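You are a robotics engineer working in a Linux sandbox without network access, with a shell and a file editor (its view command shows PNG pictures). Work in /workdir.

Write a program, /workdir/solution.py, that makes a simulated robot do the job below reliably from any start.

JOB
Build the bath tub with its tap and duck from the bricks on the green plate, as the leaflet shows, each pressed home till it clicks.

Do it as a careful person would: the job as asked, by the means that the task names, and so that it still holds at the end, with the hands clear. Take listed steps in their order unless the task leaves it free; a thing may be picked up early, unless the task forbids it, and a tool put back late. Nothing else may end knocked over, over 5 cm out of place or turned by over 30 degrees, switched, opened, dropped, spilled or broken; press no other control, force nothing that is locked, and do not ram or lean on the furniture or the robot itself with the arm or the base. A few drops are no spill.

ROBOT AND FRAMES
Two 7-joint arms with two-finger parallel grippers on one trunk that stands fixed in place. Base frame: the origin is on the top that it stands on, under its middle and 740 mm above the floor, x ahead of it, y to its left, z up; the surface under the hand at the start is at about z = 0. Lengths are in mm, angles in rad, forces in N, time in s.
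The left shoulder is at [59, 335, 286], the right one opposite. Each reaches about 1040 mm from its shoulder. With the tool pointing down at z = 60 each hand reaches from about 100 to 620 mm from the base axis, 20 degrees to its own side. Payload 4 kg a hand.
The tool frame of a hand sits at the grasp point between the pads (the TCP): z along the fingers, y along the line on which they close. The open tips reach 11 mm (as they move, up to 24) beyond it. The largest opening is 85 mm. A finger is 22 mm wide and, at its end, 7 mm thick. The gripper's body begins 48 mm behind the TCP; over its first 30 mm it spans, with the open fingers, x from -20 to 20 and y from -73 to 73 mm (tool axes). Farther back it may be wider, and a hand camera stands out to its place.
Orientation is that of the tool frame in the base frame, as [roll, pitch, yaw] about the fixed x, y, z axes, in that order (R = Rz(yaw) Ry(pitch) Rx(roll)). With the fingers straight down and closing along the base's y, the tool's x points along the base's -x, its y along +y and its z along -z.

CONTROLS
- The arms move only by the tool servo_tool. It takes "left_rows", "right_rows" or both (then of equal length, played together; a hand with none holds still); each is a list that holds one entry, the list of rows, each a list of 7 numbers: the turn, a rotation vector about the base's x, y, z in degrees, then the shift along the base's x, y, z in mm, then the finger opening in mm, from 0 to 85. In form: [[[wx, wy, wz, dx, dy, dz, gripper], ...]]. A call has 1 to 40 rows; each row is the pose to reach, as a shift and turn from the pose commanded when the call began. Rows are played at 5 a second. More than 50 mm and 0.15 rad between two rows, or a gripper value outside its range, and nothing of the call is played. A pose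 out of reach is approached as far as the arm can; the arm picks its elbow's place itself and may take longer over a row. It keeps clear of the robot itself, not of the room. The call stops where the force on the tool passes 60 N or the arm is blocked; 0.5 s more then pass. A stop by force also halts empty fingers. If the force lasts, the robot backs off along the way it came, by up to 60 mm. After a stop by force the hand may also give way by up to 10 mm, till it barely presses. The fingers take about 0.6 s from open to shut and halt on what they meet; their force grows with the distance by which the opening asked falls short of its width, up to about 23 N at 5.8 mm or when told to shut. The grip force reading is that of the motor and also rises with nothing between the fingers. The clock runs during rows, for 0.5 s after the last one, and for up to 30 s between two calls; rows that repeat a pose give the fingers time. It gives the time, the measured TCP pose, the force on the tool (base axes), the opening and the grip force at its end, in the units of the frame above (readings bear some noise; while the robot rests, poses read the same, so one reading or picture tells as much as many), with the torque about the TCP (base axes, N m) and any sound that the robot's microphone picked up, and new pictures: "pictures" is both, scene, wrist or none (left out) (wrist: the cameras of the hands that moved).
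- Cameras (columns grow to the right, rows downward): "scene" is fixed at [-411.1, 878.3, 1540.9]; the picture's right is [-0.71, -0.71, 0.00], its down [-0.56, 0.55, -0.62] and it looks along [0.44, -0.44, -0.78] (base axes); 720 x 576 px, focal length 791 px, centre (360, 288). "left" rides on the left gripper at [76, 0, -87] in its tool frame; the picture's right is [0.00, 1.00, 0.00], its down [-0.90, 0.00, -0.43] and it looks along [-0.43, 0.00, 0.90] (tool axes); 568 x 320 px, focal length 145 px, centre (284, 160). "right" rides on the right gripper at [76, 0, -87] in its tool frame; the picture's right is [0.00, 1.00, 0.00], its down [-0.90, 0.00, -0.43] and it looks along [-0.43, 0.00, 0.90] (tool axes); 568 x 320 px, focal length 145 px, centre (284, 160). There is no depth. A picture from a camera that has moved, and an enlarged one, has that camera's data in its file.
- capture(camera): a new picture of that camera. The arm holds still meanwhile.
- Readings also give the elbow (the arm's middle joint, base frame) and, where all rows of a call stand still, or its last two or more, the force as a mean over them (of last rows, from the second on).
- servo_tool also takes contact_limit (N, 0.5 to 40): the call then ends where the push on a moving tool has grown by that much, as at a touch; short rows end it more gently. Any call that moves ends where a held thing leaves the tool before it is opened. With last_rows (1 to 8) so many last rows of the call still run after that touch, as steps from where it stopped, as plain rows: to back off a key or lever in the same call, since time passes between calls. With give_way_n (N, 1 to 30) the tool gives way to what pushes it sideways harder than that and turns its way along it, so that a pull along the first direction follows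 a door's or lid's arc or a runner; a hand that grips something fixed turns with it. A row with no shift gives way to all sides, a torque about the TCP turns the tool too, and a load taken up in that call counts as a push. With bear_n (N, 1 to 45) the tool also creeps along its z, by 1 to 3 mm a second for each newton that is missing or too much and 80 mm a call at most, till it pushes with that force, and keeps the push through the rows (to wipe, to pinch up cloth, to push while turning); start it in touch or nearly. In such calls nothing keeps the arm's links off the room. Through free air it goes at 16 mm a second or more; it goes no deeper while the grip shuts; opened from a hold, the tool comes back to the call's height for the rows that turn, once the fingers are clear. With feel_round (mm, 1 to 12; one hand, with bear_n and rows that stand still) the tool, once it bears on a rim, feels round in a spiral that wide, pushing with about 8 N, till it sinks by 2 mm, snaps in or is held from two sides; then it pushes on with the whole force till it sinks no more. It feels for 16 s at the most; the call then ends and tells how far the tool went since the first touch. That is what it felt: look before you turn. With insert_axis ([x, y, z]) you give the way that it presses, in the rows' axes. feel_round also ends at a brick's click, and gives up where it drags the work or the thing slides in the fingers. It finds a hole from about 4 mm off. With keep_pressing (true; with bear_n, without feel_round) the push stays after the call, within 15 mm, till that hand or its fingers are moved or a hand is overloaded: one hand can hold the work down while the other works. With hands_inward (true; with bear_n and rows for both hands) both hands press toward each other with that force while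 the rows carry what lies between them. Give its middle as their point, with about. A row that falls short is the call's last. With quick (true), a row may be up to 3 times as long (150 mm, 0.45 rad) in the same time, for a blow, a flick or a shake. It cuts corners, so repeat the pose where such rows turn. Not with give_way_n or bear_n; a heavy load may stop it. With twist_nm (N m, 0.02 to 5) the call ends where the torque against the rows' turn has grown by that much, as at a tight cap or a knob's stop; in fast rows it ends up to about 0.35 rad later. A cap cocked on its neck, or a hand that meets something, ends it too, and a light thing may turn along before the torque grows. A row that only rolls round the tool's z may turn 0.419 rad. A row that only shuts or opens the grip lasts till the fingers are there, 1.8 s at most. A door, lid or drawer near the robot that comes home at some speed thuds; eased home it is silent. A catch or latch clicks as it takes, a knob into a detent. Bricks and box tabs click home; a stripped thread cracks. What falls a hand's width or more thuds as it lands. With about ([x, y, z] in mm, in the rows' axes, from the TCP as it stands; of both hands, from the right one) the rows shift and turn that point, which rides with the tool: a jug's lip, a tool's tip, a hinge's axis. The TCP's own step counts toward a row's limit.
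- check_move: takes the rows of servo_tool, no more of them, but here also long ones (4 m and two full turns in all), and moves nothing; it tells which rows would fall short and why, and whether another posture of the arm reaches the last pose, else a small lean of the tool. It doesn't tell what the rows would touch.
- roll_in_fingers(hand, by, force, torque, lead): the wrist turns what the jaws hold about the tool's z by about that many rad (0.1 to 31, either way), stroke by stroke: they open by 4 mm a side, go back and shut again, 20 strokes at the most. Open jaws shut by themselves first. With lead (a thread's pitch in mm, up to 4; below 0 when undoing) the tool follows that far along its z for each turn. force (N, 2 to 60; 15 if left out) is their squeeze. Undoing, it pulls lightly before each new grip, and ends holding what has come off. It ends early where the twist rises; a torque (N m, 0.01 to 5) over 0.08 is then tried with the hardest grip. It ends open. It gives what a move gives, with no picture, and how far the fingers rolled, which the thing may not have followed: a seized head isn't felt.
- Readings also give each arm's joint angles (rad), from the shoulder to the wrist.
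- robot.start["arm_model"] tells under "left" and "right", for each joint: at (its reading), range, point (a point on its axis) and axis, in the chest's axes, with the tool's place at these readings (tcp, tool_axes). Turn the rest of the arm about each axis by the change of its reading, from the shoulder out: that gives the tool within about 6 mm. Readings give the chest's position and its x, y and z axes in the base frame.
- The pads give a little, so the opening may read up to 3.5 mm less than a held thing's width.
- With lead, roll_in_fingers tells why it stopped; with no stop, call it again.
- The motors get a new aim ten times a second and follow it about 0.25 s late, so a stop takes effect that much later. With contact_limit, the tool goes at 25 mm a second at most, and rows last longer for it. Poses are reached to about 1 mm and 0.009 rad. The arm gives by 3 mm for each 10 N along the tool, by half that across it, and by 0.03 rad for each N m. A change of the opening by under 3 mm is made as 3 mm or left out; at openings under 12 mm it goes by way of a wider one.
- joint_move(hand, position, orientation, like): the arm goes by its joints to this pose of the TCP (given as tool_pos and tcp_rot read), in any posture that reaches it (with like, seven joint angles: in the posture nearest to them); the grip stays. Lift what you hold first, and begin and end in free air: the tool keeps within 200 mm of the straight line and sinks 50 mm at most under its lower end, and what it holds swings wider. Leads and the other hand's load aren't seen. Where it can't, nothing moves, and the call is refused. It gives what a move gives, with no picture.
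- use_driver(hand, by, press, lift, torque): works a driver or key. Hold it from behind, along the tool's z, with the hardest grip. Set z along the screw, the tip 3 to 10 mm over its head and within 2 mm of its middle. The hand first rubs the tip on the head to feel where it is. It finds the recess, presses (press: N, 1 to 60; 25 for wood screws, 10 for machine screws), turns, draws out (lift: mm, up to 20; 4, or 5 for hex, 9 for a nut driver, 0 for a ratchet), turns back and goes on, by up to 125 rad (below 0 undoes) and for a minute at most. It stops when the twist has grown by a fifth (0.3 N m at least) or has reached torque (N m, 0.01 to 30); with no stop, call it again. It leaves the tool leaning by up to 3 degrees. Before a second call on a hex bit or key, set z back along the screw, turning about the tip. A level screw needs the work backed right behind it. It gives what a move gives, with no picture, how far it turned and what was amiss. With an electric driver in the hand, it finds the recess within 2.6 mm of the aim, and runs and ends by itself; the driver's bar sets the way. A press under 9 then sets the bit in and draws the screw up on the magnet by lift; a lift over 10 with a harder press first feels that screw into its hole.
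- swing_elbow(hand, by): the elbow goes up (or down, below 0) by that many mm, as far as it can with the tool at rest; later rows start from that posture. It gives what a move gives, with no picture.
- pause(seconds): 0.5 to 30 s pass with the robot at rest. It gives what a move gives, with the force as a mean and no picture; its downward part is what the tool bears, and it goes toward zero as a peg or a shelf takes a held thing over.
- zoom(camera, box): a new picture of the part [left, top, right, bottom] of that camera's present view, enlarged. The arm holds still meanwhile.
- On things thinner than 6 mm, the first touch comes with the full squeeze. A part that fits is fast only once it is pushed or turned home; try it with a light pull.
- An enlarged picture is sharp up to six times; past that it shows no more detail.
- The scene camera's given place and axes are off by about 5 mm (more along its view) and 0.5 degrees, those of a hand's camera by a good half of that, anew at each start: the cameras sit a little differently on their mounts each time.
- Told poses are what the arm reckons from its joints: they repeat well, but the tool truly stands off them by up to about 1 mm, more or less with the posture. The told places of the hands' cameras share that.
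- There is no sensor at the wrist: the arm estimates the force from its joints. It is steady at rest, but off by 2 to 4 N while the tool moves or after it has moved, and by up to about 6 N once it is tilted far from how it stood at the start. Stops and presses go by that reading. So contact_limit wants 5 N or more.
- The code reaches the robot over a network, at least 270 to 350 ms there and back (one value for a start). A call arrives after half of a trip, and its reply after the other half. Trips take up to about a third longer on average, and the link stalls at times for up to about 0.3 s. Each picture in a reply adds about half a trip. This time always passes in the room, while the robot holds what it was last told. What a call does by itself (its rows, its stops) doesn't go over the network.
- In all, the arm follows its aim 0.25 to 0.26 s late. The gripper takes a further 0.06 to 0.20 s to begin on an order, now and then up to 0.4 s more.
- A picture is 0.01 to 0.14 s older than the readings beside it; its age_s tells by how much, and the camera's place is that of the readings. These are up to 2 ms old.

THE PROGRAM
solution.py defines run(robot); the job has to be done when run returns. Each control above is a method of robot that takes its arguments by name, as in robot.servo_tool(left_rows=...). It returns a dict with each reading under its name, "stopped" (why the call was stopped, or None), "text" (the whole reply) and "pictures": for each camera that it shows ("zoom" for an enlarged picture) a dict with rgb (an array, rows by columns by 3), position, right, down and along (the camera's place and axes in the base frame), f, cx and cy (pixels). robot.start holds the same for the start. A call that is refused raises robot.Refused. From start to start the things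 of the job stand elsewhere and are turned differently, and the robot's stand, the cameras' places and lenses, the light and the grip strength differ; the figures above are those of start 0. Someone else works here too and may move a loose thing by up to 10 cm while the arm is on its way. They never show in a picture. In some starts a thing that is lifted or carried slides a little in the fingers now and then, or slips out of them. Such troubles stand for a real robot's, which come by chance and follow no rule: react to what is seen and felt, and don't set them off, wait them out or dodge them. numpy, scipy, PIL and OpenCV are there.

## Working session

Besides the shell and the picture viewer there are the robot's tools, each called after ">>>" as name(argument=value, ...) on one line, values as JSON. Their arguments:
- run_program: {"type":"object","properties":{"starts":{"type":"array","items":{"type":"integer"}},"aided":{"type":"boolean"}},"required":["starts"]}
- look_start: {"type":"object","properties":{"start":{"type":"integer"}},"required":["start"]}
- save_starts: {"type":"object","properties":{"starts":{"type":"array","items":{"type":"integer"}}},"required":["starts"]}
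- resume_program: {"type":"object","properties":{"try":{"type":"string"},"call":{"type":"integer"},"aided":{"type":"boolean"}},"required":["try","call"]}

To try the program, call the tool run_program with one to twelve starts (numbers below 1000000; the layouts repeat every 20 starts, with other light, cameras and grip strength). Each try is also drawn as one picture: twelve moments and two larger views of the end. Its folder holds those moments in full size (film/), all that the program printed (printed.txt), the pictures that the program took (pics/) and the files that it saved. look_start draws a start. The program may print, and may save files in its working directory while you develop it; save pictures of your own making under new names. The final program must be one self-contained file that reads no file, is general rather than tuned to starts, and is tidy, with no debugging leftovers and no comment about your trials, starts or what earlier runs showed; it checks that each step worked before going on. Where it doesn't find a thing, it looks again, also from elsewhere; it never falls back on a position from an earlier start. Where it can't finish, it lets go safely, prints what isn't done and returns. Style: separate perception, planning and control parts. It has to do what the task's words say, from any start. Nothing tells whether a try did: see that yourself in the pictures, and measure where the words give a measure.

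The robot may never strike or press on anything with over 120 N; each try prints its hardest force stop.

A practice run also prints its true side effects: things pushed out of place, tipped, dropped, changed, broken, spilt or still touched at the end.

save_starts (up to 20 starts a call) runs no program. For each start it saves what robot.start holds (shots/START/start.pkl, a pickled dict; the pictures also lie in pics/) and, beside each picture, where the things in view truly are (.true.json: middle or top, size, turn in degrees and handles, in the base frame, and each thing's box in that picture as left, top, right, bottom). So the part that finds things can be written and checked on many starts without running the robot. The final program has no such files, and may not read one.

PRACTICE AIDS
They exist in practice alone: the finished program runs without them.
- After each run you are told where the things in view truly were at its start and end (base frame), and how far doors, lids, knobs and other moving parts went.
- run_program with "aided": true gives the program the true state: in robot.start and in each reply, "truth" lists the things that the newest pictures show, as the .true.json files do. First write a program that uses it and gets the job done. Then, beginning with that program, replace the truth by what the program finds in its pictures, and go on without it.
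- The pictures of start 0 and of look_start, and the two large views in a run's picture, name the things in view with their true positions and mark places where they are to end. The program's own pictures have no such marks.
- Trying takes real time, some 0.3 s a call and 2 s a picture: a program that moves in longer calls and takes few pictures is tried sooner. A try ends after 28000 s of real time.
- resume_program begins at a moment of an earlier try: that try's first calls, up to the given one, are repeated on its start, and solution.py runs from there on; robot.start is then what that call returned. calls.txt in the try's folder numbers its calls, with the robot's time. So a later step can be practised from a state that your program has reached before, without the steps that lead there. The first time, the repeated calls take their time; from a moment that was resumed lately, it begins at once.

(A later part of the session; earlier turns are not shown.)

```bash
cd /workdir; cat > dev/sum.py <<'E'
import sys,re,glob
for run in sorted(glob.glob(f'/workdir/runs/{sys.argv[1]}_*'),key=lambda r:int(r.split('start')[-1])):
    out=[]; cur=''; inpress=False; last=''
    for l in open(run+'/log.txt'):
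        m=re.match(r'\[(\d+) (\d+)s p\d+\] (.*)',l)
        if not m: out.append(l.rstrip()[:150]); continue
        n,t,b=m.groups()
        if b.startswith('====='):
            out.append(cur); cur=f"{b.split()[1]}:"
        elif b.startswith('plan'):
            cur+=b.split()[1][0].upper() if 'None' not in b else '?'
        elif b.startswith('  sight'): cur+='s'
        elif b.startswith('press'): cur+='P' if '24' in b else 'F'
        elif b.startswith('set down'): cur+='D'
        elif b.startswith('SURVEY'): cur+=' V'+('('+re.search(r'missing \[(.*)\]',b).group(1).replace("'",'')+')' if 'missing []' not in b else '')
        elif b.startswith('SETBACK'): cur+=f' <{n}:{b.split(":",1)[1]}>'
        elif b.startswith('MOUNT'): cur+=' m'+b.split('misfit')[1].strip()
        elif b.startswith('END'): cur+=' '+b+f' t{t}'
        if 'click' in b and b.startswith('  .'):
            f=re.search(r'F\[(.*?)\]',b); cur+='!'*b.count('click')+(f"{float(f.group(1).split()[2]):.0f}" if f else '')
    print(run.split('/')[-1],' '.join(out+[cur]))
E
python dev/sum.py 013
```

```text
013_start0  m0.23 m0.34 V 0:LLssssP!14 1:LLsssssssP!13 2:RRsssssssP!20 3:RRsssssP!20 4:RRssssP <223: the white 2x2 brick is not to be seen in the hand>D V 4:LLssP!20 5:LLsssP!20 6:LLssP!22 7:LLssD 7:LLsD 7:LLsD 7:LLsD 7:LLssD 7:LLssD 7:LLssP!23 8:LLssP!17 9:RRsssP!8 10:RRsssP!9 11:LLsssssP!20 12:LL <571: the fingers did not get down to the orange 2x3 plate> V 12:LL <596: the fingers did not get hold of the orange 2x3 plate> V 12:LLLD 12:LLssD 12:LLssP!13 13:RRsssP!18 END real 2145 cpu 65 t1126
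013_start1  m0.53 m0.31 V(grey 2x3 plate) V 0:LLsssssP!10 1:LLsssssssP!14 2:LLsssssP!19 3:LLssssP!16 4:RRssssssP!16 5:RR <243: the fingers did not get hold of the white 2x4 brick> V(grey 2x3 plate) V 5:RRsssP!17 6:LLsssP!19 7:LLsssssP!20 8:LLssssssP!11 9:RRD 9:RRsssP!16 10:LLD 10:LLssP!12 11:LLsssssP!21 12:LLsssssssP!12 13:RRsssPsF!21 END real 1854 cpu 70 t941
013_start7  m0.32 m0.75 V 0:LLssssP!19 1:LLssssP!19 2:RRssP!19 3:RRsssssssP!18 4:RRsssP!16 5:RRsssssPsF!19 6:LLD 6:LLsssssP!20 7:LLD 7:LLsssPsF!27 8:LLsssP!22 9:RRRssssP!11 10:RRD 10:RRsD 10:RRssssssP!12 11:LLsssssP!16 12:RRssssP!15 13:RRssP!16 END real 1786 cpu 46 t919
013_start18  m0.33 m0.29 V 0:LLsssssP!11 1:LLsssP!11 2:RRssP!18 3:RR <142: the fingers did not get hold of the white 2x4 brick> V 3:LLsssssssP!18 4:LLssssssssP!20 5:RRD 5:RRsssssP!15 6:LLssP!21 7:LLssPsF!32 8:LLssP!20 9:LLsssP!17 10:RRsssP!19 11:LLsssssP!18 12:LLsssP!-2 13:RRssssP!16 END real 1520 cpu 43 t795
```

View /workdir/runs/013_start18/film.png

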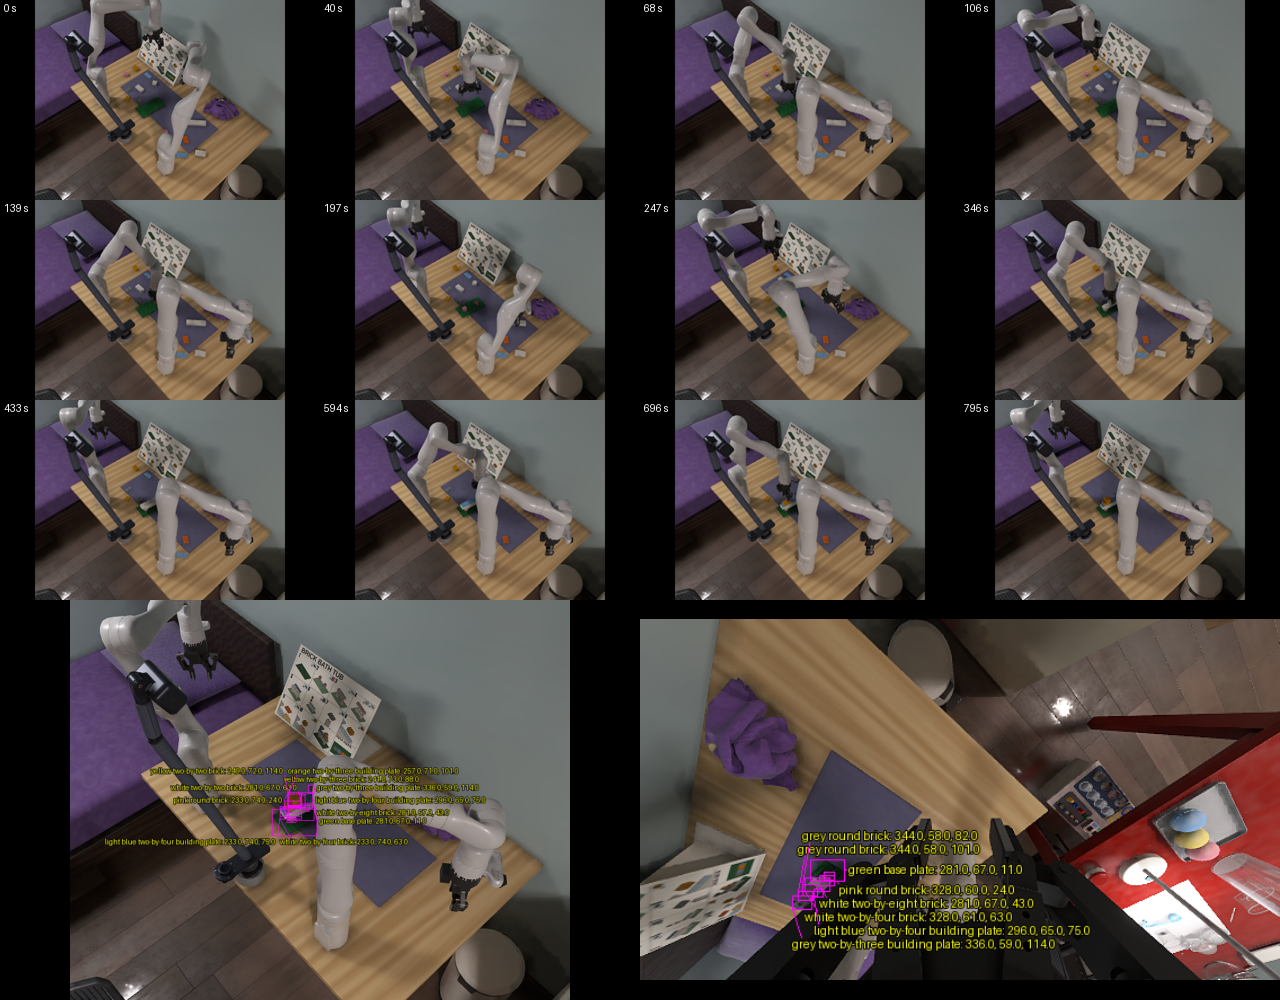

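```bash
cd /workdir && wc -l dev/src/*.py dev/*.py && cat dev/make.sh
```

```text
  169 dev/src/a_model.py
  556 dev/src/b_vision.py
  379 dev/src/c_plan.py
  118 dev/src/d_control.py
  388 dev/src/e_job.py
   28 dev/base.py
   59 dev/debug.py
   30 dev/lib.py
   21 dev/maps.py
   21 dev/sum.py
    7 dev/truth.py
 1776 total
#!/bin/bash
# make.sh [final] : joins the sources into solution.py (with dev logging unless "final")
cd /workdir
cat dev/src/*.py > /tmp/sol.py
if [ "$1" != final ]; then cat dev/debug.py >> /tmp/sol.py; [ -n "$1" ] && cat "$1" >> /tmp/sol.py; fi
python -m py_compile /tmp/sol.py && cp /tmp/sol.py solution.py && wc -l solution.py
```

```bash
cd /workdir && cat dev/src/a_model.py dev/src/b_vision.py
```

```text
"""Builds the brick bath tub of the leaflet on the green base plate.

Parts of this file: the model, perception, planning, control, and the job itself.
Lengths are in mm, angles in rad. A pose is a 4 x 4 matrix. A piece's own frame lies in
the middle of its underside, with x along its length and z up through its studs.
"""
import copy
import itertools
import math
from collections import Counter
from dataclasses import dataclass
from functools import lru_cache

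import cv2
import numpy as np
from scipy.optimize import least_squares
from scipy.spatial import KDTree
from scipy.spatial.transform import Rotation

# ======================================================================================
# The model
# ======================================================================================

PITCH = 16.0
BRICK_H, PLATE_H, STUD_H = 19.2, 6.4, 4.35
STUD_R, HOLE_R = 4.67, 2.92
PLAY = 0.2                    # a piece is this much smaller than its share of the stud grid


@dataclass(frozen=True)
class Kind:
    """A sort of piece."""
    name: str
    colour: str
    cols: int
    height: float
    rows: int = 2
    round: bool = False

    @property
    def half(self):
        return np.array([self.cols * PITCH - PLAY, self.rows * PITCH - PLAY]) / 2

    @property
    def studs(self):
        """Middles of the studs' tops."""
        return np.array([[(i - (self.cols - 1) / 2) * PITCH, (j - (self.rows - 1) / 2) * PITCH,
                          self.height + STUD_H] for i in range(self.cols) for j in range(self.rows)])

    @property
    def turns(self):
        """Turns about z that leave the piece looking the same."""
        count = 4 if self.cols == self.rows else 2
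        return [2 * math.pi * k / count for k in range(count)]


BASE = Kind("green base plate", "green", 12, PLATE_H, rows=6)
FOOT = Kind("pink round brick", "pink", 2, BRICK_H, round=True)
WHITE_8 = Kind("white 2x8 brick", "white", 8, BRICK_H)
WHITE_4 = Kind("white 2x4 brick", "white", 4, BRICK_H)
WHITE_2 = Kind("white 2x2 brick", "white", 2, BRICK_H)
WATER = Kind("light blue 2x4 plate", "blue", 4, PLATE_H)
PIPE = Kind("grey round brick", "grey", 2, BRICK_H, round=True)
SPOUT = Kind("grey 2x3 plate", "grey", 3, PLATE_H)
BODY = Kind("yellow 2x3 brick", "yellow", 3, BRICK_H)
BEAK = Kind("orange 2x3 plate", "orange", 3, PLATE_H)
HEAD = Kind("yellow 2x2 brick", "yellow", 2, BRICK_H)

# The leaflet in its order: each piece with the first of the base plate's twelve stud
# columns that it covers. All pieces lie along the plate's two middle rows.
LEAFLET = [(FOOT, 2), (FOOT, 8), (WHITE_8, 2), (WHITE_4, 1), (WHITE_2, 5), (WHITE_4, 7),
           (WATER, 3), (WATER, 7), (PIPE, 1), (PIPE, 1), (SPOUT, 1), (BODY, 7), (BEAK, 6), (HEAD, 7)]
KINDS = list(dict.fromkeys(kind for kind, _ in LEAFLET))


def pose_of(position=(0, 0, 0), rotvec=(0, 0, 0)):
    pose = np.eye(4)
    pose[:3, :3] = Rotation.from_rotvec(np.array(rotvec, float)).as_matrix()
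    pose[:3, 3] = position
    return pose


def turn_z(angle):
    return pose_of(rotvec=(0, 0, angle))


def inverse(pose):
    result = np.eye(4)
    result[:3, :3] = pose[:3, :3].T
    result[:3, 3] = -pose[:3, :3].T @ pose[:3, 3]
    return result


def apply(pose, points):
    return np.asarray(points, float) @ pose[:3, :3].T + pose[:3, 3]


def rotvec_of(pose):
    return Rotation.from_matrix(pose[:3, :3]).as_rotvec()


def yaw_of(pose):
    return math.atan2(pose[1, 0], pose[0, 0])


def tilt_of(pose):
    return math.acos(min(1.0, abs(pose[2, 2])))


def wrap(angle):
    return (angle + math.pi) % (2 * math.pi) - math.pi


def raised(pose, height):
    return pose_of((0, 0, height)) @ pose


def upright(pose):
    return pose_of(pose[:3, 3], (0, 0, yaw_of(pose)))


def gap_between(a, b):
    """The distance and the angle between two poses."""
    return np.linalg.norm(a[:3, 3] - b[:3, 3]), np.linalg.norm(rotvec_of(inverse(a) @ b))


def within(a, b, distance, angle):
    return all(np.less(gap_between(a, b), (distance, angle)))


def nearest_turn(kind, pose, like):
    return min((pose @ turn_z(turn) for turn in kind.turns), key=lambda other: gap_between(other, like)[1])


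def stack_leaflet():
    """Each piece of the leaflet with its pose on the base plate."""
    level = np.full(BASE.cols, BASE.height)
    parts = []
    for kind, first in LEAFLET:
        foot = level[first:first + kind.cols].max()
        level[first:first + kind.cols] = foot + kind.height
        parts.append((kind, pose_of(((first + (kind.cols - BASE.cols) / 2) * PITCH, 0, foot))))
    return parts


MODEL = stack_leaflet()


def work_parts(built):
    """The base plate with the first `built` pieces on it."""
    return [(BASE, np.eye(4)), *MODEL[:built]]


def corners_of(kind, pose):
    return apply(pose, list(itertools.product(*zip([*-kind.half, 0], [*kind.half, kind.height + STUD_H]))))


@dataclass(eq=False)
class Piece:
    """A piece as it was seen."""
    kind: Kind
    pose: np.ndarray
    score: float = 1.0

    @property
    def middle(self):
        return apply(self.pose, [0, 0, self.kind.height / 2])


# ======================================================================================
# Perception
# ======================================================================================

class View:
    """A picture with its camera.

    `mount` corrects the told camera pose, in the camera's own frame. `screens` are boxes
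    known to stand in the way, such as the fingers.
    """

    def __init__(self, picture, mount=None, screens=()):
        self.rgb = np.asarray(picture["rgb"])[:, :, :3].astype(np.float32)
        self.f, self.centre = float(picture["f"]), np.array([picture["cx"], picture["cy"]], float) - 0.5
        axes = np.column_stack([picture["right"], picture["down"], picture["along"]])
        self.told = pose_of(picture["position"], Rotation.from_matrix(axes).as_rotvec())
        self.pose = self.told if mount is None else self.told @ mount
        self.screens = list(screens)
        self._edges = None

    def project(self, points):
        local = apply(inverse(self.pose), points)
        return self.f * local[..., :2] / np.maximum(local[..., 2:], 1.0) + self.centre

    def inside(self, pixels, margin=0):
        height, width = self.rgb.shape[:2]
        return ((pixels[..., 0] >= margin) & (pixels[..., 0] <= width - 1 - margin)
                & (pixels[..., 1] >= margin) & (pixels[..., 1] <= height - 1 - margin))

    def shows(self, points, margin=4):
        return self.inside(self.project(points), margin) & ~hidden(self.pose[:3, 3], points, self.screens)

    def pixel_size(self, point):
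        """Millimetres that one pixel spans at a point."""
        return max(1.0, apply(inverse(self.pose), point)[2]) / self.f

    def rectify(self, image, plane, low, high, cell):
        """The image as it lies on the x-y plane of a pose, from corner `low` to `high`."""
        size = np.ceil((np.asarray(high) - low) / cell).astype(int) + 1
        to_camera = (inverse(self.pose) @ plane)[:3, [0, 1, 3]]
        lens = np.array([[self.f, 0, self.centre[0]], [0, self.f, self.centre[1]], [0, 0, 1]])
        grid = np.array([[cell, 0, low[0]], [0, cell, low[1]], [0, 0, 1]])
        return cv2.warpPerspective(image, lens @ to_camera @ grid, tuple(size),
                                   flags=cv2.INTER_LINEAR | cv2.WARP_INVERSE_MAP, borderMode=cv2.BORDER_REPLICATE)

    @property
    def edges(self):
        """Gradients (x, y) of the brightness and of each colour, relative to the local level, and their noise."""
        if self._edges is None:
            layers = np.dstack([self.rgb.mean(axis=2), self.rgb]) + np.float32([10, 20, 20, 20])
            smooth, level = cv2.GaussianBlur(layers, (0, 0), 0.9), cv2.GaussianBlur(layers, (0, 0), 9)
            across = cv2.Sobel(smooth, cv2.CV_32F, 1, 0, ksize=3, scale=0.125) / level
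            down = cv2.Sobel(smooth, cv2.CV_32F, 0, 1, ksize=3, scale=0.125) / level
            noise = np.percentile(np.hypot(across[::3, ::3, 0], down[::3, ::3, 0]), 35)
            self._edges = across, down, max(float(noise), 0.002)
        return self._edges


def sample(image, pixels):
    pixels = pixels.astype(np.float32)
    return cv2.remap(image, pixels[..., 0], pixels[..., 1], cv2.INTER_LINEAR, borderMode=cv2.BORDER_REPLICATE)


def stud_map(view, plane, low, high, cell=0.5):
    """How much each spot of a plane looks like a stud's top: a bright ring round a dark hole."""
    bright = np.log(view.rgb.mean(axis=2) + 10)
    middle = apply(plane, [*((np.asarray(low) + high) / 2), 0])
    bright = cv2.GaussianBlur(bright, (0, 0), max(0.5, 0.3 / view.pixel_size(middle)))
    flat = view.rectify(bright, plane, low, high, cell)
    slope = [cv2.Sobel(flat, cv2.CV_32F, *order, ksize=3, scale=0.125 / cell) for order in ((1, 0), (0, 1))]
    strength = slope[0] ** 2 + slope[1] ** 2
    scale = np.sqrt(strength + 0.3 * cv2.GaussianBlur(strength, (0, 0), 3 / cell) + 0.012 ** 2)
    reach = int(6.5 / cell)
    y, x = np.mgrid[-reach:reach + 1, -reach:reach + 1] * cell
    radius = np.maximum(np.hypot(x, y), 1e-6)
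    hole, rim = (np.exp(-0.5 * ((radius - r) / 0.35) ** 2) for r in (HOLE_R, STUD_R + 0.1))
    ring = 0.65 * hole / hole.sum() - 0.35 * rim / rim.sum()
    return sum(cv2.filter2D(part / scale, -1, (ring * axis / radius).astype(np.float32))
               for part, axis in zip(slope, (x, y)))


HOLE, RIM, OUTLINE = range(3)


@lru_cache(maxsize=None)
def edge_samples(kind):
    """Points on a piece's edges, as rows of: point, tangent, outward, facing, sort of edge."""
    rows = []
    up = (0, 0, 1)
    count = 8 if kind is BASE else 16
    for stud, angle in itertools.product(kind.studs, np.arange(count) * 2 * math.pi / count):
        out, along = np.array([math.cos(angle), math.sin(angle), 0]), (-math.sin(angle), math.cos(angle), 0)
        rows += [[*(stud + radius * out), *along, *out, *up, sort] for radius, sort in ((HOLE_R, HOLE), (STUD_R, RIM))]
    border = []
    if kind.round:
        for angle in np.arange(40) * math.pi / 20:
            out = np.array([math.cos(angle), math.sin(angle), 0])
            border.append((kind.half[0] * out, out))
    else:
        for axis, sign in itertools.product((0, 1), (1, -1)):
            out, along = sign * np.eye(3)[axis], np.eye(3)[1 - axis]
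            reach = kind.half[1 - axis] - 2
            border += [(kind.half[axis] * out + s * along, out) for s in np.linspace(-reach, reach, int(reach / 1.6))]
    for point, out in border:
        along = np.cross(up, out)
        rows.append([*point[:2], kind.height, *along, *out, *up, OUTLINE])
        rows.append([*point, *along, *out, *out, OUTLINE])
    return np.array(rows)


def crosses(start, ends, low, high):
    """Which of the sight lines from `start` to `ends` pass through a box."""
    way = ends - start
    way = np.where(np.abs(way) < 1e-9, 1e-9, way)
    near, far = (np.asarray(low) - start) / way, (np.asarray(high) - start) / way
    enter, leave = np.minimum(near, far).max(axis=1), np.maximum(near, far).min(axis=1)
    return (enter < leave) & (enter < 1) & (leave > 0)


def box_of(kind, pose, margin=0.0):
    """A piece with its studs as (pose, low corner, high corner)."""
    half = kind.half + margin
    return pose, np.array([*-half, -margin]), np.array([*half, kind.height + STUD_H + margin])


def hidden(eye, points, boxes):
    result = np.zeros(len(points), bool)
    for pose, low, high in boxes:
        back = inverse(pose)
        result |= crosses(apply(back, eye), apply(back, points), low, high)
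    return result


def visible_edges(view, parts, pose):
    """The edge samples of joined parts [(kind, pose in the whole)] that a view shows, in the whole's frame."""
    eye = apply(inverse(pose), view.pose[:3, 3])
    found = []
    for index, (kind, place) in enumerate(parts):
        rows = edge_samples(kind).copy()
        sight = apply(inverse(place), eye) - rows[:, :3]
        keep = np.einsum("ij,ij->i", rows[:, 9:12], sight) > 0.25 * np.linalg.norm(sight, axis=1)
        upper = (rows[:, 12] == OUTLINE) & (rows[:, 2] > 0)
        for height in (0, STUD_H):
            spot = rows[upper, :2] + sight[upper, :2] * height / np.maximum(sight[upper, 2:], 1.0)
            keep[upper] &= np.linalg.norm(spot[:, None] - kind.studs[:, :2], axis=2).min(axis=1) > STUD_R + 1.0
        rows = rows[keep]
        rows[:, :3] = apply(place, rows[:, :3])
        for first in (3, 6):
            rows[:, first:first + 3] = rows[:, first:first + 3] @ place[:3, :3].T
        others = [(at, np.array([*-other.half - 0.5, 0.3]), np.array([*other.half + 0.5, other.height + 0.3]))
                  for k, (other, at) in enumerate(parts) if k != index]
        found.append(rows[~hidden(eye, rows[:, :3], others)])
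    rows = np.vstack(found)
    return rows[view.shows(apply(pose, rows[:, :3]))]


def match_edges(view, rows, pose, reach):
    """Seeks each sample's edge across it. Gives its distance (mm), strength, and its change with the pose."""
    points = apply(pose, rows[:, :3])
    pixels = view.project(points)
    tangent = view.project(points + 0.1 * rows[:, 3:6] @ pose[:3, :3].T) - pixels
    outward = (view.project(points + 0.1 * rows[:, 6:9] @ pose[:3, :3].T) - pixels) / 0.1
    normal = tangent[:, ::-1] * [1, -1] / np.maximum(np.linalg.norm(tangent, axis=1, keepdims=True), 1e-9)
    normal *= np.sign(np.einsum("ij,ij->i", normal, outward))[:, None]
    local = apply(inverse(view.pose), points)
    size = np.maximum(local[:, 2], 1.0) / view.f
    steps = np.linspace(-reach, reach, 17)
    line = pixels[:, None] + normal[:, None] * (steps[None, :, None] / size[:, None, None])
    across, down, noise = view.edges
    across, down = sample(across, line), sample(down, line)
    slope = across * normal[:, None, :1] + down * normal[:, None, 1:]
    askew = np.abs(across * normal[:, None, 1:] - down * normal[:, None, :1])
    sort = rows[:, 12:13]
    strength = np.where(sort == HOLE, slope[..., 0] - 0.5 * askew[..., 0],
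                        np.where(sort == RIM, -slope[..., 0] - 0.5 * askew[..., 0],
                                 (np.abs(slope) - 0.5 * askew)[..., 1:].max(axis=2)))
    left, middle, right = strength[:, :-2], strength[:, 1:-1], strength[:, 2:]
    peaks = np.where((middle > left) & (middle >= right), middle, 0) * np.exp(-(steps[1:-1] / reach) ** 2)
    at = np.arange(len(rows)), peaks.argmax(axis=1)
    bend = np.minimum(left[at] - 2 * middle[at] + right[at], -1e-9)
    distance = steps[1:-1][at[1]] + np.clip(0.5 * (left[at] - right[at]) / bend, -0.5, 0.5) * (steps[1] - steps[0])
    found = np.where(peaks[at] > 0, middle[at], 0)
    across_ray = np.column_stack([normal, -np.einsum("ij,ij->i", normal, local[:, :2]) * size ** -1 / view.f])
    push = across_ray @ (inverse(view.pose) @ pose)[:3, :3]
    widen = np.eye(3)[rows[:, 12].astype(int)] * np.einsum("ij,ij->i", push, rows[:, 6:9])[:, None]
    change = np.hstack([push, np.cross(rows[:, :3], push), widen])
< truncated lines 356-435 >
...(spots), bool)
    groups = []
    for seed in np.argsort(-clarity):
        if not free[seed] or clarity[seed] < 0.45:
            continue
        offset = spots - spots[seed]
        length = np.linalg.norm(offset, axis=1)
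        near = np.nonzero(free & (np.abs(length / PITCH - 1) < 0.3))[0]
        best, best_value = None, 1.7
        for a, b in itertools.permutations(near, 2):
            area = offset[a, 0] * offset[b, 1] - offset[a, 1] * offset[b, 0]
            if area < 0.93 * length[a] * length[b] or abs(length[a] / length[b] - 1) > 0.33:
                continue
            miss = np.linalg.norm(offset - offset[a] - offset[b], axis=1)
            c = miss.argmin()
            value = clarity[[seed, a, b, c]].sum() - 0.15 * miss[c]
            if miss[c] < 1.5 and free[c] and value > best_value:
                best, best_value = {(0, 0): seed, (1, 0): a, (0, 1): b, (1, 1): c}, value
        if best:
            grow_lattice(best, spots, clarity, free)
            free[list(best.values())] = False
            groups.append(best)
    return groups


def grow_lattice(cells, spots, clarity, free):
    """Adds the studs that continue a grid, each foretold from the known studs nearest to it."""
    tried = set(cells)
    while True:
        border = {(i + di, j + dj) for i, j in cells for di, dj in ((1, 0), (-1, 0), (0, 1), (0, -1))} - tried
        if not border:
            return
        tried |= border
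        known = np.array([[i, j, 1.0] for i, j in cells])
        places = spots[list(cells.values())]
        for cell in border:
            weight = 1 / (1 + np.linalg.norm(known[:, :2] - cell, axis=1, keepdims=True) ** 2)
            guess = np.array([*cell, 1]) @ np.linalg.lstsq(known * weight, places * weight, rcond=None)[0]
            miss = np.linalg.norm(spots - guess, axis=1)
            index = miss.argmin()
            if miss[index] < 1.4 and free[index] and clarity[index] > 0.4:
                cells[cell] = index


def lattice_windows(cells, kind):
    """The ways in which a kind's studs can cover a grid, as (points on the piece, stud indices)."""
    grid, index = np.array(list(cells)), np.array(list(cells.values()))
    size = np.array([kind.cols, kind.rows])
    ways = []
    for turned in ([grid] if kind.cols == kind.rows else [grid, grid[:, ::-1] * [1, -1]]):
        for corner in itertools.product(*(range(low - n + 1, high + 1)
                                          for low, high, n in zip(turned.min(axis=0), turned.max(axis=0), size))):
            within = np.all((turned >= corner) & (turned < corner + size), axis=1)
            if within.sum() >= max(4, len(grid) - 1 - len(grid) // 12):
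                flat = (turned[within] - corner - (size - 1) / 2) * PITCH
                ways.append((np.column_stack([flat, np.full(len(flat), kind.height + STUD_H)]), index[within]))
    return ways


def pose_from_studs(view, model, seen, ground, sigmas, tilt=(0, 0)):
    """The pose that puts model points on the sight lines to `seen`, about upright on the plane `ground`."""
    eye, local = apply(inverse(ground), view.pose[:3, 3]), apply(inverse(ground), seen)
    flat = eye + (local - eye) * ((model[0, 2] - eye[2]) / (local[:, 2:] - eye[2]))
    a, b = (points[:, 0] + 1j * points[:, 1] for points in (model, flat))
    yaw = np.angle(np.vdot(a - a.mean(), b - b.mean()))
    middle = b.mean() - a.mean() * np.exp(1j * yaw)
    guess = ground @ pose_of((middle.real, middle.imag, 0), (0, 0, yaw)) @ pose_of(rotvec=(*tilt, 0))
    pixels, size = view.project(seen), view.pixel_size(guess[:3, 3])

    def misfit(step):
        moved = apply(guess @ pose_of(step[:3], step[3:]), model)
        return np.concatenate([(view.project(moved) - pixels).ravel() * size / 0.15, step / sigmas])

    step = least_squares(misfit, np.zeros(6), loss="soft_l1", max_nfev=20).x
    return guess @ pose_of(step[:3], step[3:])


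HUES = {"orange": (0, 30), "yellow": (24, 60), "green": (100, 175), "blue": (185, 235), "pink": (305, 358)}


def colours_at(views, points):
    """The colour names that fit the surroundings of some points. Glare is left out where it can be."""
    round_about = np.array([[x, y, 0] for x in range(-5, 6, 2) for y in range(-5, 6, 2)])
    points = (points[:, None] + round_about).reshape(-1, 3)
    colours = np.vstack([sample(view.rgb, view.project(points)[:, None])[view.inside(view.project(points)), 0]
                         for view in views])
    vivid = np.ptp(colours, axis=1) / (colours.max(axis=1) + 25)
    colour = colours[vivid >= np.percentile(vivid, 65)].mean(axis=0)
    hue, saturation, _ = cv2.cvtColor(colour[None, None].astype(np.float32) / 255, cv2.COLOR_RGB2HSV)[0, 0]
    warm = hue < 70
    names = {name for name, (low, high) in HUES.items() if low <= hue <= high and saturation > (0.45 if warm else 0.22)}
    if saturation < (0.42 if warm else 0.3):
        names |= {"white", "grey"}
    return names


def identify(views, ground, low, high, kinds=KINDS, rise=4.0):
    """The upright pieces that stand within about `rise` of the plane `ground`, between two corners on it."""
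    plane = ground @ pose_of((0, 0, np.mean([kind.height for kind in kinds]) + STUD_H))
    spots, clarity = find_studs(views, plane, low, high)
    tops = apply(plane, np.column_stack([spots, np.zeros(len(spots))]))
    sigmas = np.array([20, 20, rise, 0.15, 0.15, 0.3])
    pieces = []
    for cells in stud_lattices(spots, clarity):
        names = colours_at(views, tops[list(cells.values())])
        middle = tops[list(cells.values())].mean(axis=0)
        near = [view for view in views if view.inside(view.project(middle), -70 / view.pixel_size(middle))]
        trials = [(kind, model, tops[index]) for kind in kinds if kind.colour in names
                  and len(cells) > kind.cols for model, index in lattice_windows(cells, kind)]
        best = None
        for tilts in ([(0, 0)], [(0.25, 0), (-0.25, 0), (0, 0.25), (0, -0.25)]):
            for (kind, model, seen), tilt in itertools.product(trials, tilts):
                pose = pose_from_studs(near[0], model, seen, ground, sigmas, tilt)
                fit = fit_edges(near, [(kind, np.eye(4))], pose, (pose, sigmas))
                if fit.good and (best is None or fit.score > best.score):
                    best = Piece(kind, fit.pose, fit.score)
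            if best and best.score > 0.62:
                break
        if best:
            pieces.append(best)
    return pieces


def fit_work(views, built, pose, reach=2.0):
    """The base plate with what is built on it, fitted from a pose that is nearly right."""
    prior = pose, (10, 10, 5, 0.05, 0.05, 0.1)
    return fit_edges(views, work_parts(built), pose, prior, (reach, (reach + 1) / 2, 1.0, 0.7, 0.6, 0.6))


def best_stud_offset(views, built, fit):
    """Guards a fit of the work against being off by whole studs."""
    def worth(pose):
        return fit_edges(views, work_parts(built), pose, (pose, (0.05,) * 3 + (0.001,) * 3), (0.6,)).score

    for _ in range(BASE.cols):
        others = [fit.pose @ pose_of((i * PITCH, j * PITCH, 0)) for i, j in ((1, 0), (-1, 0), (0, 1), (0, -1))]
        best = max(others, key=worth)
        if worth(best) <= worth(fit.pose) + 0.02:
            break
        fit = fit_work(views, built, best, 1.0)
    return fit


def find_work(views, built, low, high):
    """Seeks the base plate, with what is built on it, anywhere between two corners on the table."""
    ground = pose_of((0, 0, 4))
    plane = ground @ pose_of((0, 0, BASE.height + STUD_H))
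    spots, clarity = find_studs(views, plane, low, high)
    tops = apply(plane, np.column_stack([spots, np.zeros(len(spots))]))
    green = [cells for cells in stud_lattices(spots, clarity)
             if len(cells) >= 6 and "green" in colours_at(views, tops[list(cells.values())])]
    if not green:
        return None
    sigmas, nearest = np.array([20, 20, 4, 0.05, 0.05, 0.3]), KDTree(views[0].project(tops))
    guesses = [pose_from_studs(views[0], model, tops[index], ground, sigmas)
               for model, index in lattice_windows(max(green, key=len), BASE)]

    def studs_met(pose):
        miss = nearest.query(views[0].project(apply(pose, BASE.studs)))[0] * views[0].pixel_size(pose[:3, 3])
        return np.sum(miss < 2.0)

    fits = [fit_work(views, built, pose @ turn_z(turn))
            for pose in sorted(guesses, key=studs_met)[-4:] for turn in BASE.turns[:2 if built else 1]]
    fits = [fit for fit in fits if fit.good]
    return best_stud_offset(views, built, max(fits, key=lambda fit: fit.score)) if fits else None


def track_work(views, built, last):
    """The pose of the work, sought first where it was and then all round. None if the views don't show it."""
    fit = fit_work(views, built, last, 3.0)
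    fit = best_stud_offset(views, built, fit) if fit.good else find_work(views, built, last[:2, 3] - 220, last[:2, 3] + 220)
    if fit is None:
        return None
    fit, kept = fit_work(views, built, fit.pose, 1.0), nearest_turn(BASE, fit.pose, last)
    if not within(kept, fit.pose, math.inf, 1.0):
        fit = max(fit, fit_work(views, built, kept, 1.0), key=lambda one: one.score + 0.03 * within(one.pose, kept, math.inf, 1.0))
    return fit.pose


def track_piece(views, kind, guess):
    """The pose of a piece that is expected near `guess`, or None."""
    parts, sigmas = [(kind, np.eye(4))], (5, 2, 5, 0.05, 0.15, 0.1)
    fit = fit_edges(views, parts, guess, (guess, sigmas), (2.5, 1.5, 1.0, 0.8, 0.6, 0.6))
    if fit.studs < 0.55:
        found = identify(views, guess, -kind.half - 30, kind.half + 30, [kind], rise=8.0)
        poses = [nearest_turn(kind, piece.pose, guess) for piece in found]
        fit = max([fit, *(fit_edges(views, parts, pose) for pose in poses if within(pose, guess, 30, 0.9))], key=lambda one: one.studs)
    if fit.studs < 0.38:
        return None
    if tilt_of(inverse(guess) @ fit.pose) < 0.02:
        sigmas = (5, 2, 5, 0.0015, 0.0015, 0.1)
    return fit_edges(views, parts, fit.pose, (guess, sigmas), (0.6,) * 3).pose


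def shown_whole(views, piece):
    """Whether the views show a piece's top with its surroundings, so that it can't be part of a longer one."""
    x, y = piece.kind.half + [8, -4]
    points = apply(piece.pose, [[i * x, j * y, piece.kind.height + STUD_H + 2] for i in (-1, 1) for j in (-1, 1)])
    return np.any([view.shows(points, 2) for view in views], axis=0).all()


def solve_mount(sights, height):
    """A hand camera's true seat, from sights (told camera pose, base plate in the camera's frame).

    The plate lies level at a known height. Gives the seat, the plate's pose, and the largest misfit.
    """
    first = sights[0][0] @ sights[0][1]

    def poses(x):
        return pose_of(x[:3], x[3:6]), pose_of((x[6], x[7], height), (0, 0, x[8]))

    def misfit(x):
        mount, plate = poses(x)
        offs = [inverse(plate) @ told @ mount @ seen for told, seen in sights]
        return np.concatenate([*(off[:3, 3] for off in offs), *(130 * rotvec_of(off) for off in offs), x[:3] / 12, 40 * x[3:6]])

    result = least_squares(misfit, [0, 0, 0, 0, 0, 0, *first[:2, 3], yaw_of(first)], x_scale="jac")
    return *poses(result.x), np.abs(result.fun).max()


AREA_LOW, AREA_HIGH, CELL = np.array([-100.0, -800.0]), np.array([800.0, 800.0]), 2.0


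def cells_of(points):
    return (np.asarray(points)[..., :2] - AREA_LOW) / CELL


def fill(grid, points, value, grow=0.0):
    """Raises a grid of the table to `value` within the hull of some points, grown by `grow`."""
    ring = grow * np.array([[math.cos(a), math.sin(a)] for a in np.arange(8) * math.pi / 4])
    hull = cv2.convexHull(np.round(cells_of(np.asarray(points)[:, None, :2] + ring).reshape(-1, 2) * 8).astype(np.int32))
    np.maximum(grid, cv2.fillConvexPoly(np.zeros_like(grid), hull, float(value), shift=3), out=grid)


def table_grid():
    return np.zeros(tuple(np.ceil((AREA_HIGH - AREA_LOW) / CELL).astype(int)[::-1] + 1), np.float32)


def table_layers(views, height, covers):
    """Masks of the table, seen from above: where views show the board, bare wood, or anything at all."""
    rows, cols = np.indices(table_grid().shape)
    points = np.column_stack([cols.ravel() * CELL + AREA_LOW[0], rows.ravel() * CELL + AREA_LOW[1], np.full(cols.size, height)])
    board, wood, seen = table_grid(), table_grid(), table_grid()
    for view in views:
        flat = view.rectify(cv2.GaussianBlur(view.rgb, (0, 0), 0.6), pose_of((0, 0, height)), AREA_LOW, AREA_HIGH, CELL)
        red, green, blue = cv2.split(flat)
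        covered = table_grid()
        eye = view.pose[:3, 3]
        for corners in covers:
            fill(covered, eye + (corners - eye) * ((height - eye[2]) / (corners[:, 2:] - eye[2])), 1, grow=5)
        clear = view.shows(points, 1).reshape(rows.shape) & (covered == 0)
        weight = clear / (1 + (np.linalg.norm(points - eye, axis=1).reshape(rows.shape) / eye[2]) ** 6)
        board += weight * np.clip((blue - 0.5 * (red + green)) / (red + green + blue + 20) * 12 + 0.5, 0, 1)
        wood += weight * ((red > green) & (green > blue) & (blue < 0.8 * red) & (blue > 0.25 * red))
        seen += weight
    return board / np.maximum(seen, 1e-9), wood / np.maximum(seen, 1e-9), seen > 0


def find_board(board, seen, near):
    """The corners of the play board that lies round the point `near`, or None."""
    count, labels = cv2.connectedComponents(cv2.morphologyEx((board > 0.5).astype(np.uint8), cv2.MORPH_OPEN, np.ones((5, 5))))
    about = table_grid()
    fill(about, [near], 1, grow=220)
    shares = np.bincount(labels[about > 0], minlength=count)
    shares[0] = 0
    if shares.max() * CELL ** 2 < 10000:
        return None
    mask = (labels == shares.argmax()).astype(np.uint8)
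    centre, size, angle = cv2.minAreaRect(cv2.findNonZero(mask))
    outside = cv2.dilate((seen & (mask == 0)).astype(np.uint8), np.ones((3, 3)))
    border = cv2.findNonZero(mask & outside)[:, 0] - np.array(centre)

    def gaps(shape):
        local = apply(turn_z(-shape[0]), np.column_stack([border, np.zeros(len(border))]))[:, :2] - shape[1:3]
        return (np.abs(local) - shape[3:]).max(axis=1)

    shape = least_squares(gaps, [math.radians(angle), 0, 0, size[0] / 2, size[1] / 2], loss="cauchy", f_scale=0.7).x
    corners = [[*(shape[1:3] + (shape[3:] + 0.5) * sign), 0] for sign in ((1, 1), (1, -1), (-1, -1), (-1, 1))]
    return (apply(turn_z(shape[0]), corners)[:, :2] + centre) * CELL + AREA_LOW


def backdrop_heights(wood, seen, start):
    """A bound on the height of what stands on the table beyond x = `start`, such as the leaflet."""
    first = int(cells_of([start, 0])[0])
    strange = cv2.morphologyEx((seen & (wood < 0.4)).astype(np.uint8), cv2.MORPH_OPEN, np.ones((7, 7)))
    strange[:, :first] = 0
    strange = cv2.dilate(strange, np.ones((21, 3)))
    depth = np.cumsum(np.maximum.accumulate(strange, axis=1), axis=1) * CELL
    return np.minimum(np.where(depth > 0, 10 + 2 * depth, 0), 275).astype(np.float32)
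```

```bash
cd /workdir && sed -n 185,270p dev/src/b_vision.py
```

```text
    widen = np.eye(3)[rows[:, 12].astype(int)] * np.einsum("ij,ij->i", push, rows[:, 6:9])[:, None]
    change = np.hstack([push, np.cross(rows[:, :3], push), widen])
    return distance, found ** 2 / (found ** 2 + (4 * noise) ** 2), change


@dataclass
class Fit:
    pose: np.ndarray
    studs: float        # share of the visible stud edges that the picture bears out
    outline: float      # the same for the outlines
    samples: int
    widen: np.ndarray = None

    @property
    def score(self):
        return (self.studs + self.outline) / 2

    @property
    def good(self):
        return self.studs > 0.38 and self.outline > 0.25


def fit_edges(views, parts, pose, prior=None, reaches=(1.5, 1.0, 0.8, 0.6, 0.6, 0.6)):
    """Moves joined parts until their edges lie on those of the views.

    `prior` is (pose, six sigmas): what is known of the shift and turn from that pose, in its axes.
    The three sorts of edge may each lie a little wide or narrow, as light and blur have it.
    """
    reference, sigmas = prior or (pose, (20, 20, 20, 0.3, 0.3, 0.3))
    coarseness = max(1.0, views[0].pixel_size(pose[:3, 3]) / 0.5)
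    stiffness = np.diag(1 / np.array([*sigmas, *[0.05 * coarseness ** 3] * 3]) ** 2)
    widen = np.zeros(3)
    for round_, reach in enumerate(np.maximum(reaches, 0.6 * coarseness)):
        if round_ % 3 == 0:
            samples = [visible_edges(view, parts, pose) for view in views]
            if sum(map(len, samples)) < 30:
                return Fit(pose, 0.0, 0.0, 0)
        matches = [match_edges(view, rows, pose, reach) for view, rows in zip(views, samples) if len(rows)]
        distance, clear, change = (np.concatenate(part) for part in zip(*matches))
        off = inverse(reference) @ pose
        drift = np.array([*off[:3, 3], *rotvec_of(off), 0, 0, 0])
        step = np.array([0, 0, 0, 0, 0, 0, *widen])
        for _ in range(4):
            weight = clear / (1 + ((distance - change @ step) / (0.3 * reach)) ** 2) ** 2 / 0.2 ** 2
            step = np.linalg.solve((change.T * weight) @ change + stiffness,
                                   (change.T * weight) @ distance - stiffness @ drift)
        pose, widen = pose @ pose_of(step[:3], step[3:6]), step[6:]
    borne = clear * np.exp(-0.5 * ((distance - change @ step) / (0.25 * coarseness)) ** 2)
    on_outline = np.vstack(samples)[:, 12] == OUTLINE
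    return Fit(pose, float(borne[~on_outline].sum() / max(1, (~on_outline).sum())),
               float(borne[on_outline].sum() / max(1, on_outline.sum())), len(borne), widen)


def find_studs(views, plane, low, high, cell=0.5):
    """Likely stud tops on a plane, in views from one place: their x and y on it, and how clear they are."""
    found = []
    for view in views:
        grid = np.array([[x, y, 0] for x in np.linspace(low[0], high[0], 41) for y in np.linspace(low[1], high[1], 41)])
        covered = grid[view.inside(view.project(apply(plane, grid))), :2]
        if not len(covered):
            continue
        slack = (np.asarray(high) - low) / 40
        first, last = np.maximum(covered.min(axis=0) - slack, low), np.minimum(covered.max(axis=0) + slack, high)
        response = stud_map(view, plane, first, last, cell)
        peaks = (response >= cv2.dilate(response, np.ones((int(9 / cell) | 1,) * 2))) & (response > 0.3)
        row, col = (index + 1 for index in np.nonzero(peaks[1:-1, 1:-1]))
        spots = np.column_stack([col, row]).astype(float)
        for axis, (down, across) in enumerate(((0, 1), (1, 0))):
            before, after = response[row - down, col - across], response[row + down, col + across]
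            spots[:, axis] += 0.5 * (before - after) / np.minimum(before - 2 * response[row, col] + after, -1e-6)
        spots = spots * cell + first
        seen = view.shows(apply(plane, np.column_stack([spots, np.zeros(len(spots))])), margin=6)
        found += list(np.column_stack([spots, response[row, col]])[seen])
    found = np.array(sorted(found, key=lambda stud: -stud[2])).reshape(-1, 3)
    twice = [second for _, second in KDTree(found[:, :2]).query_pairs(4.0)]
    found = np.delete(found, twice, axis=0)
    return found[:, :2], found[:, 2]


def stud_lattices(spots, clarity):
    """Groups studs into grids. Gives for each a map from (column, row) to the stud's index."""
    free = np.ones(len(spots), bool)
    groups = []
    for seed in np.argsort(-clarity):
        if not free[seed] or clarity[seed] < 0.45:
            continue
```

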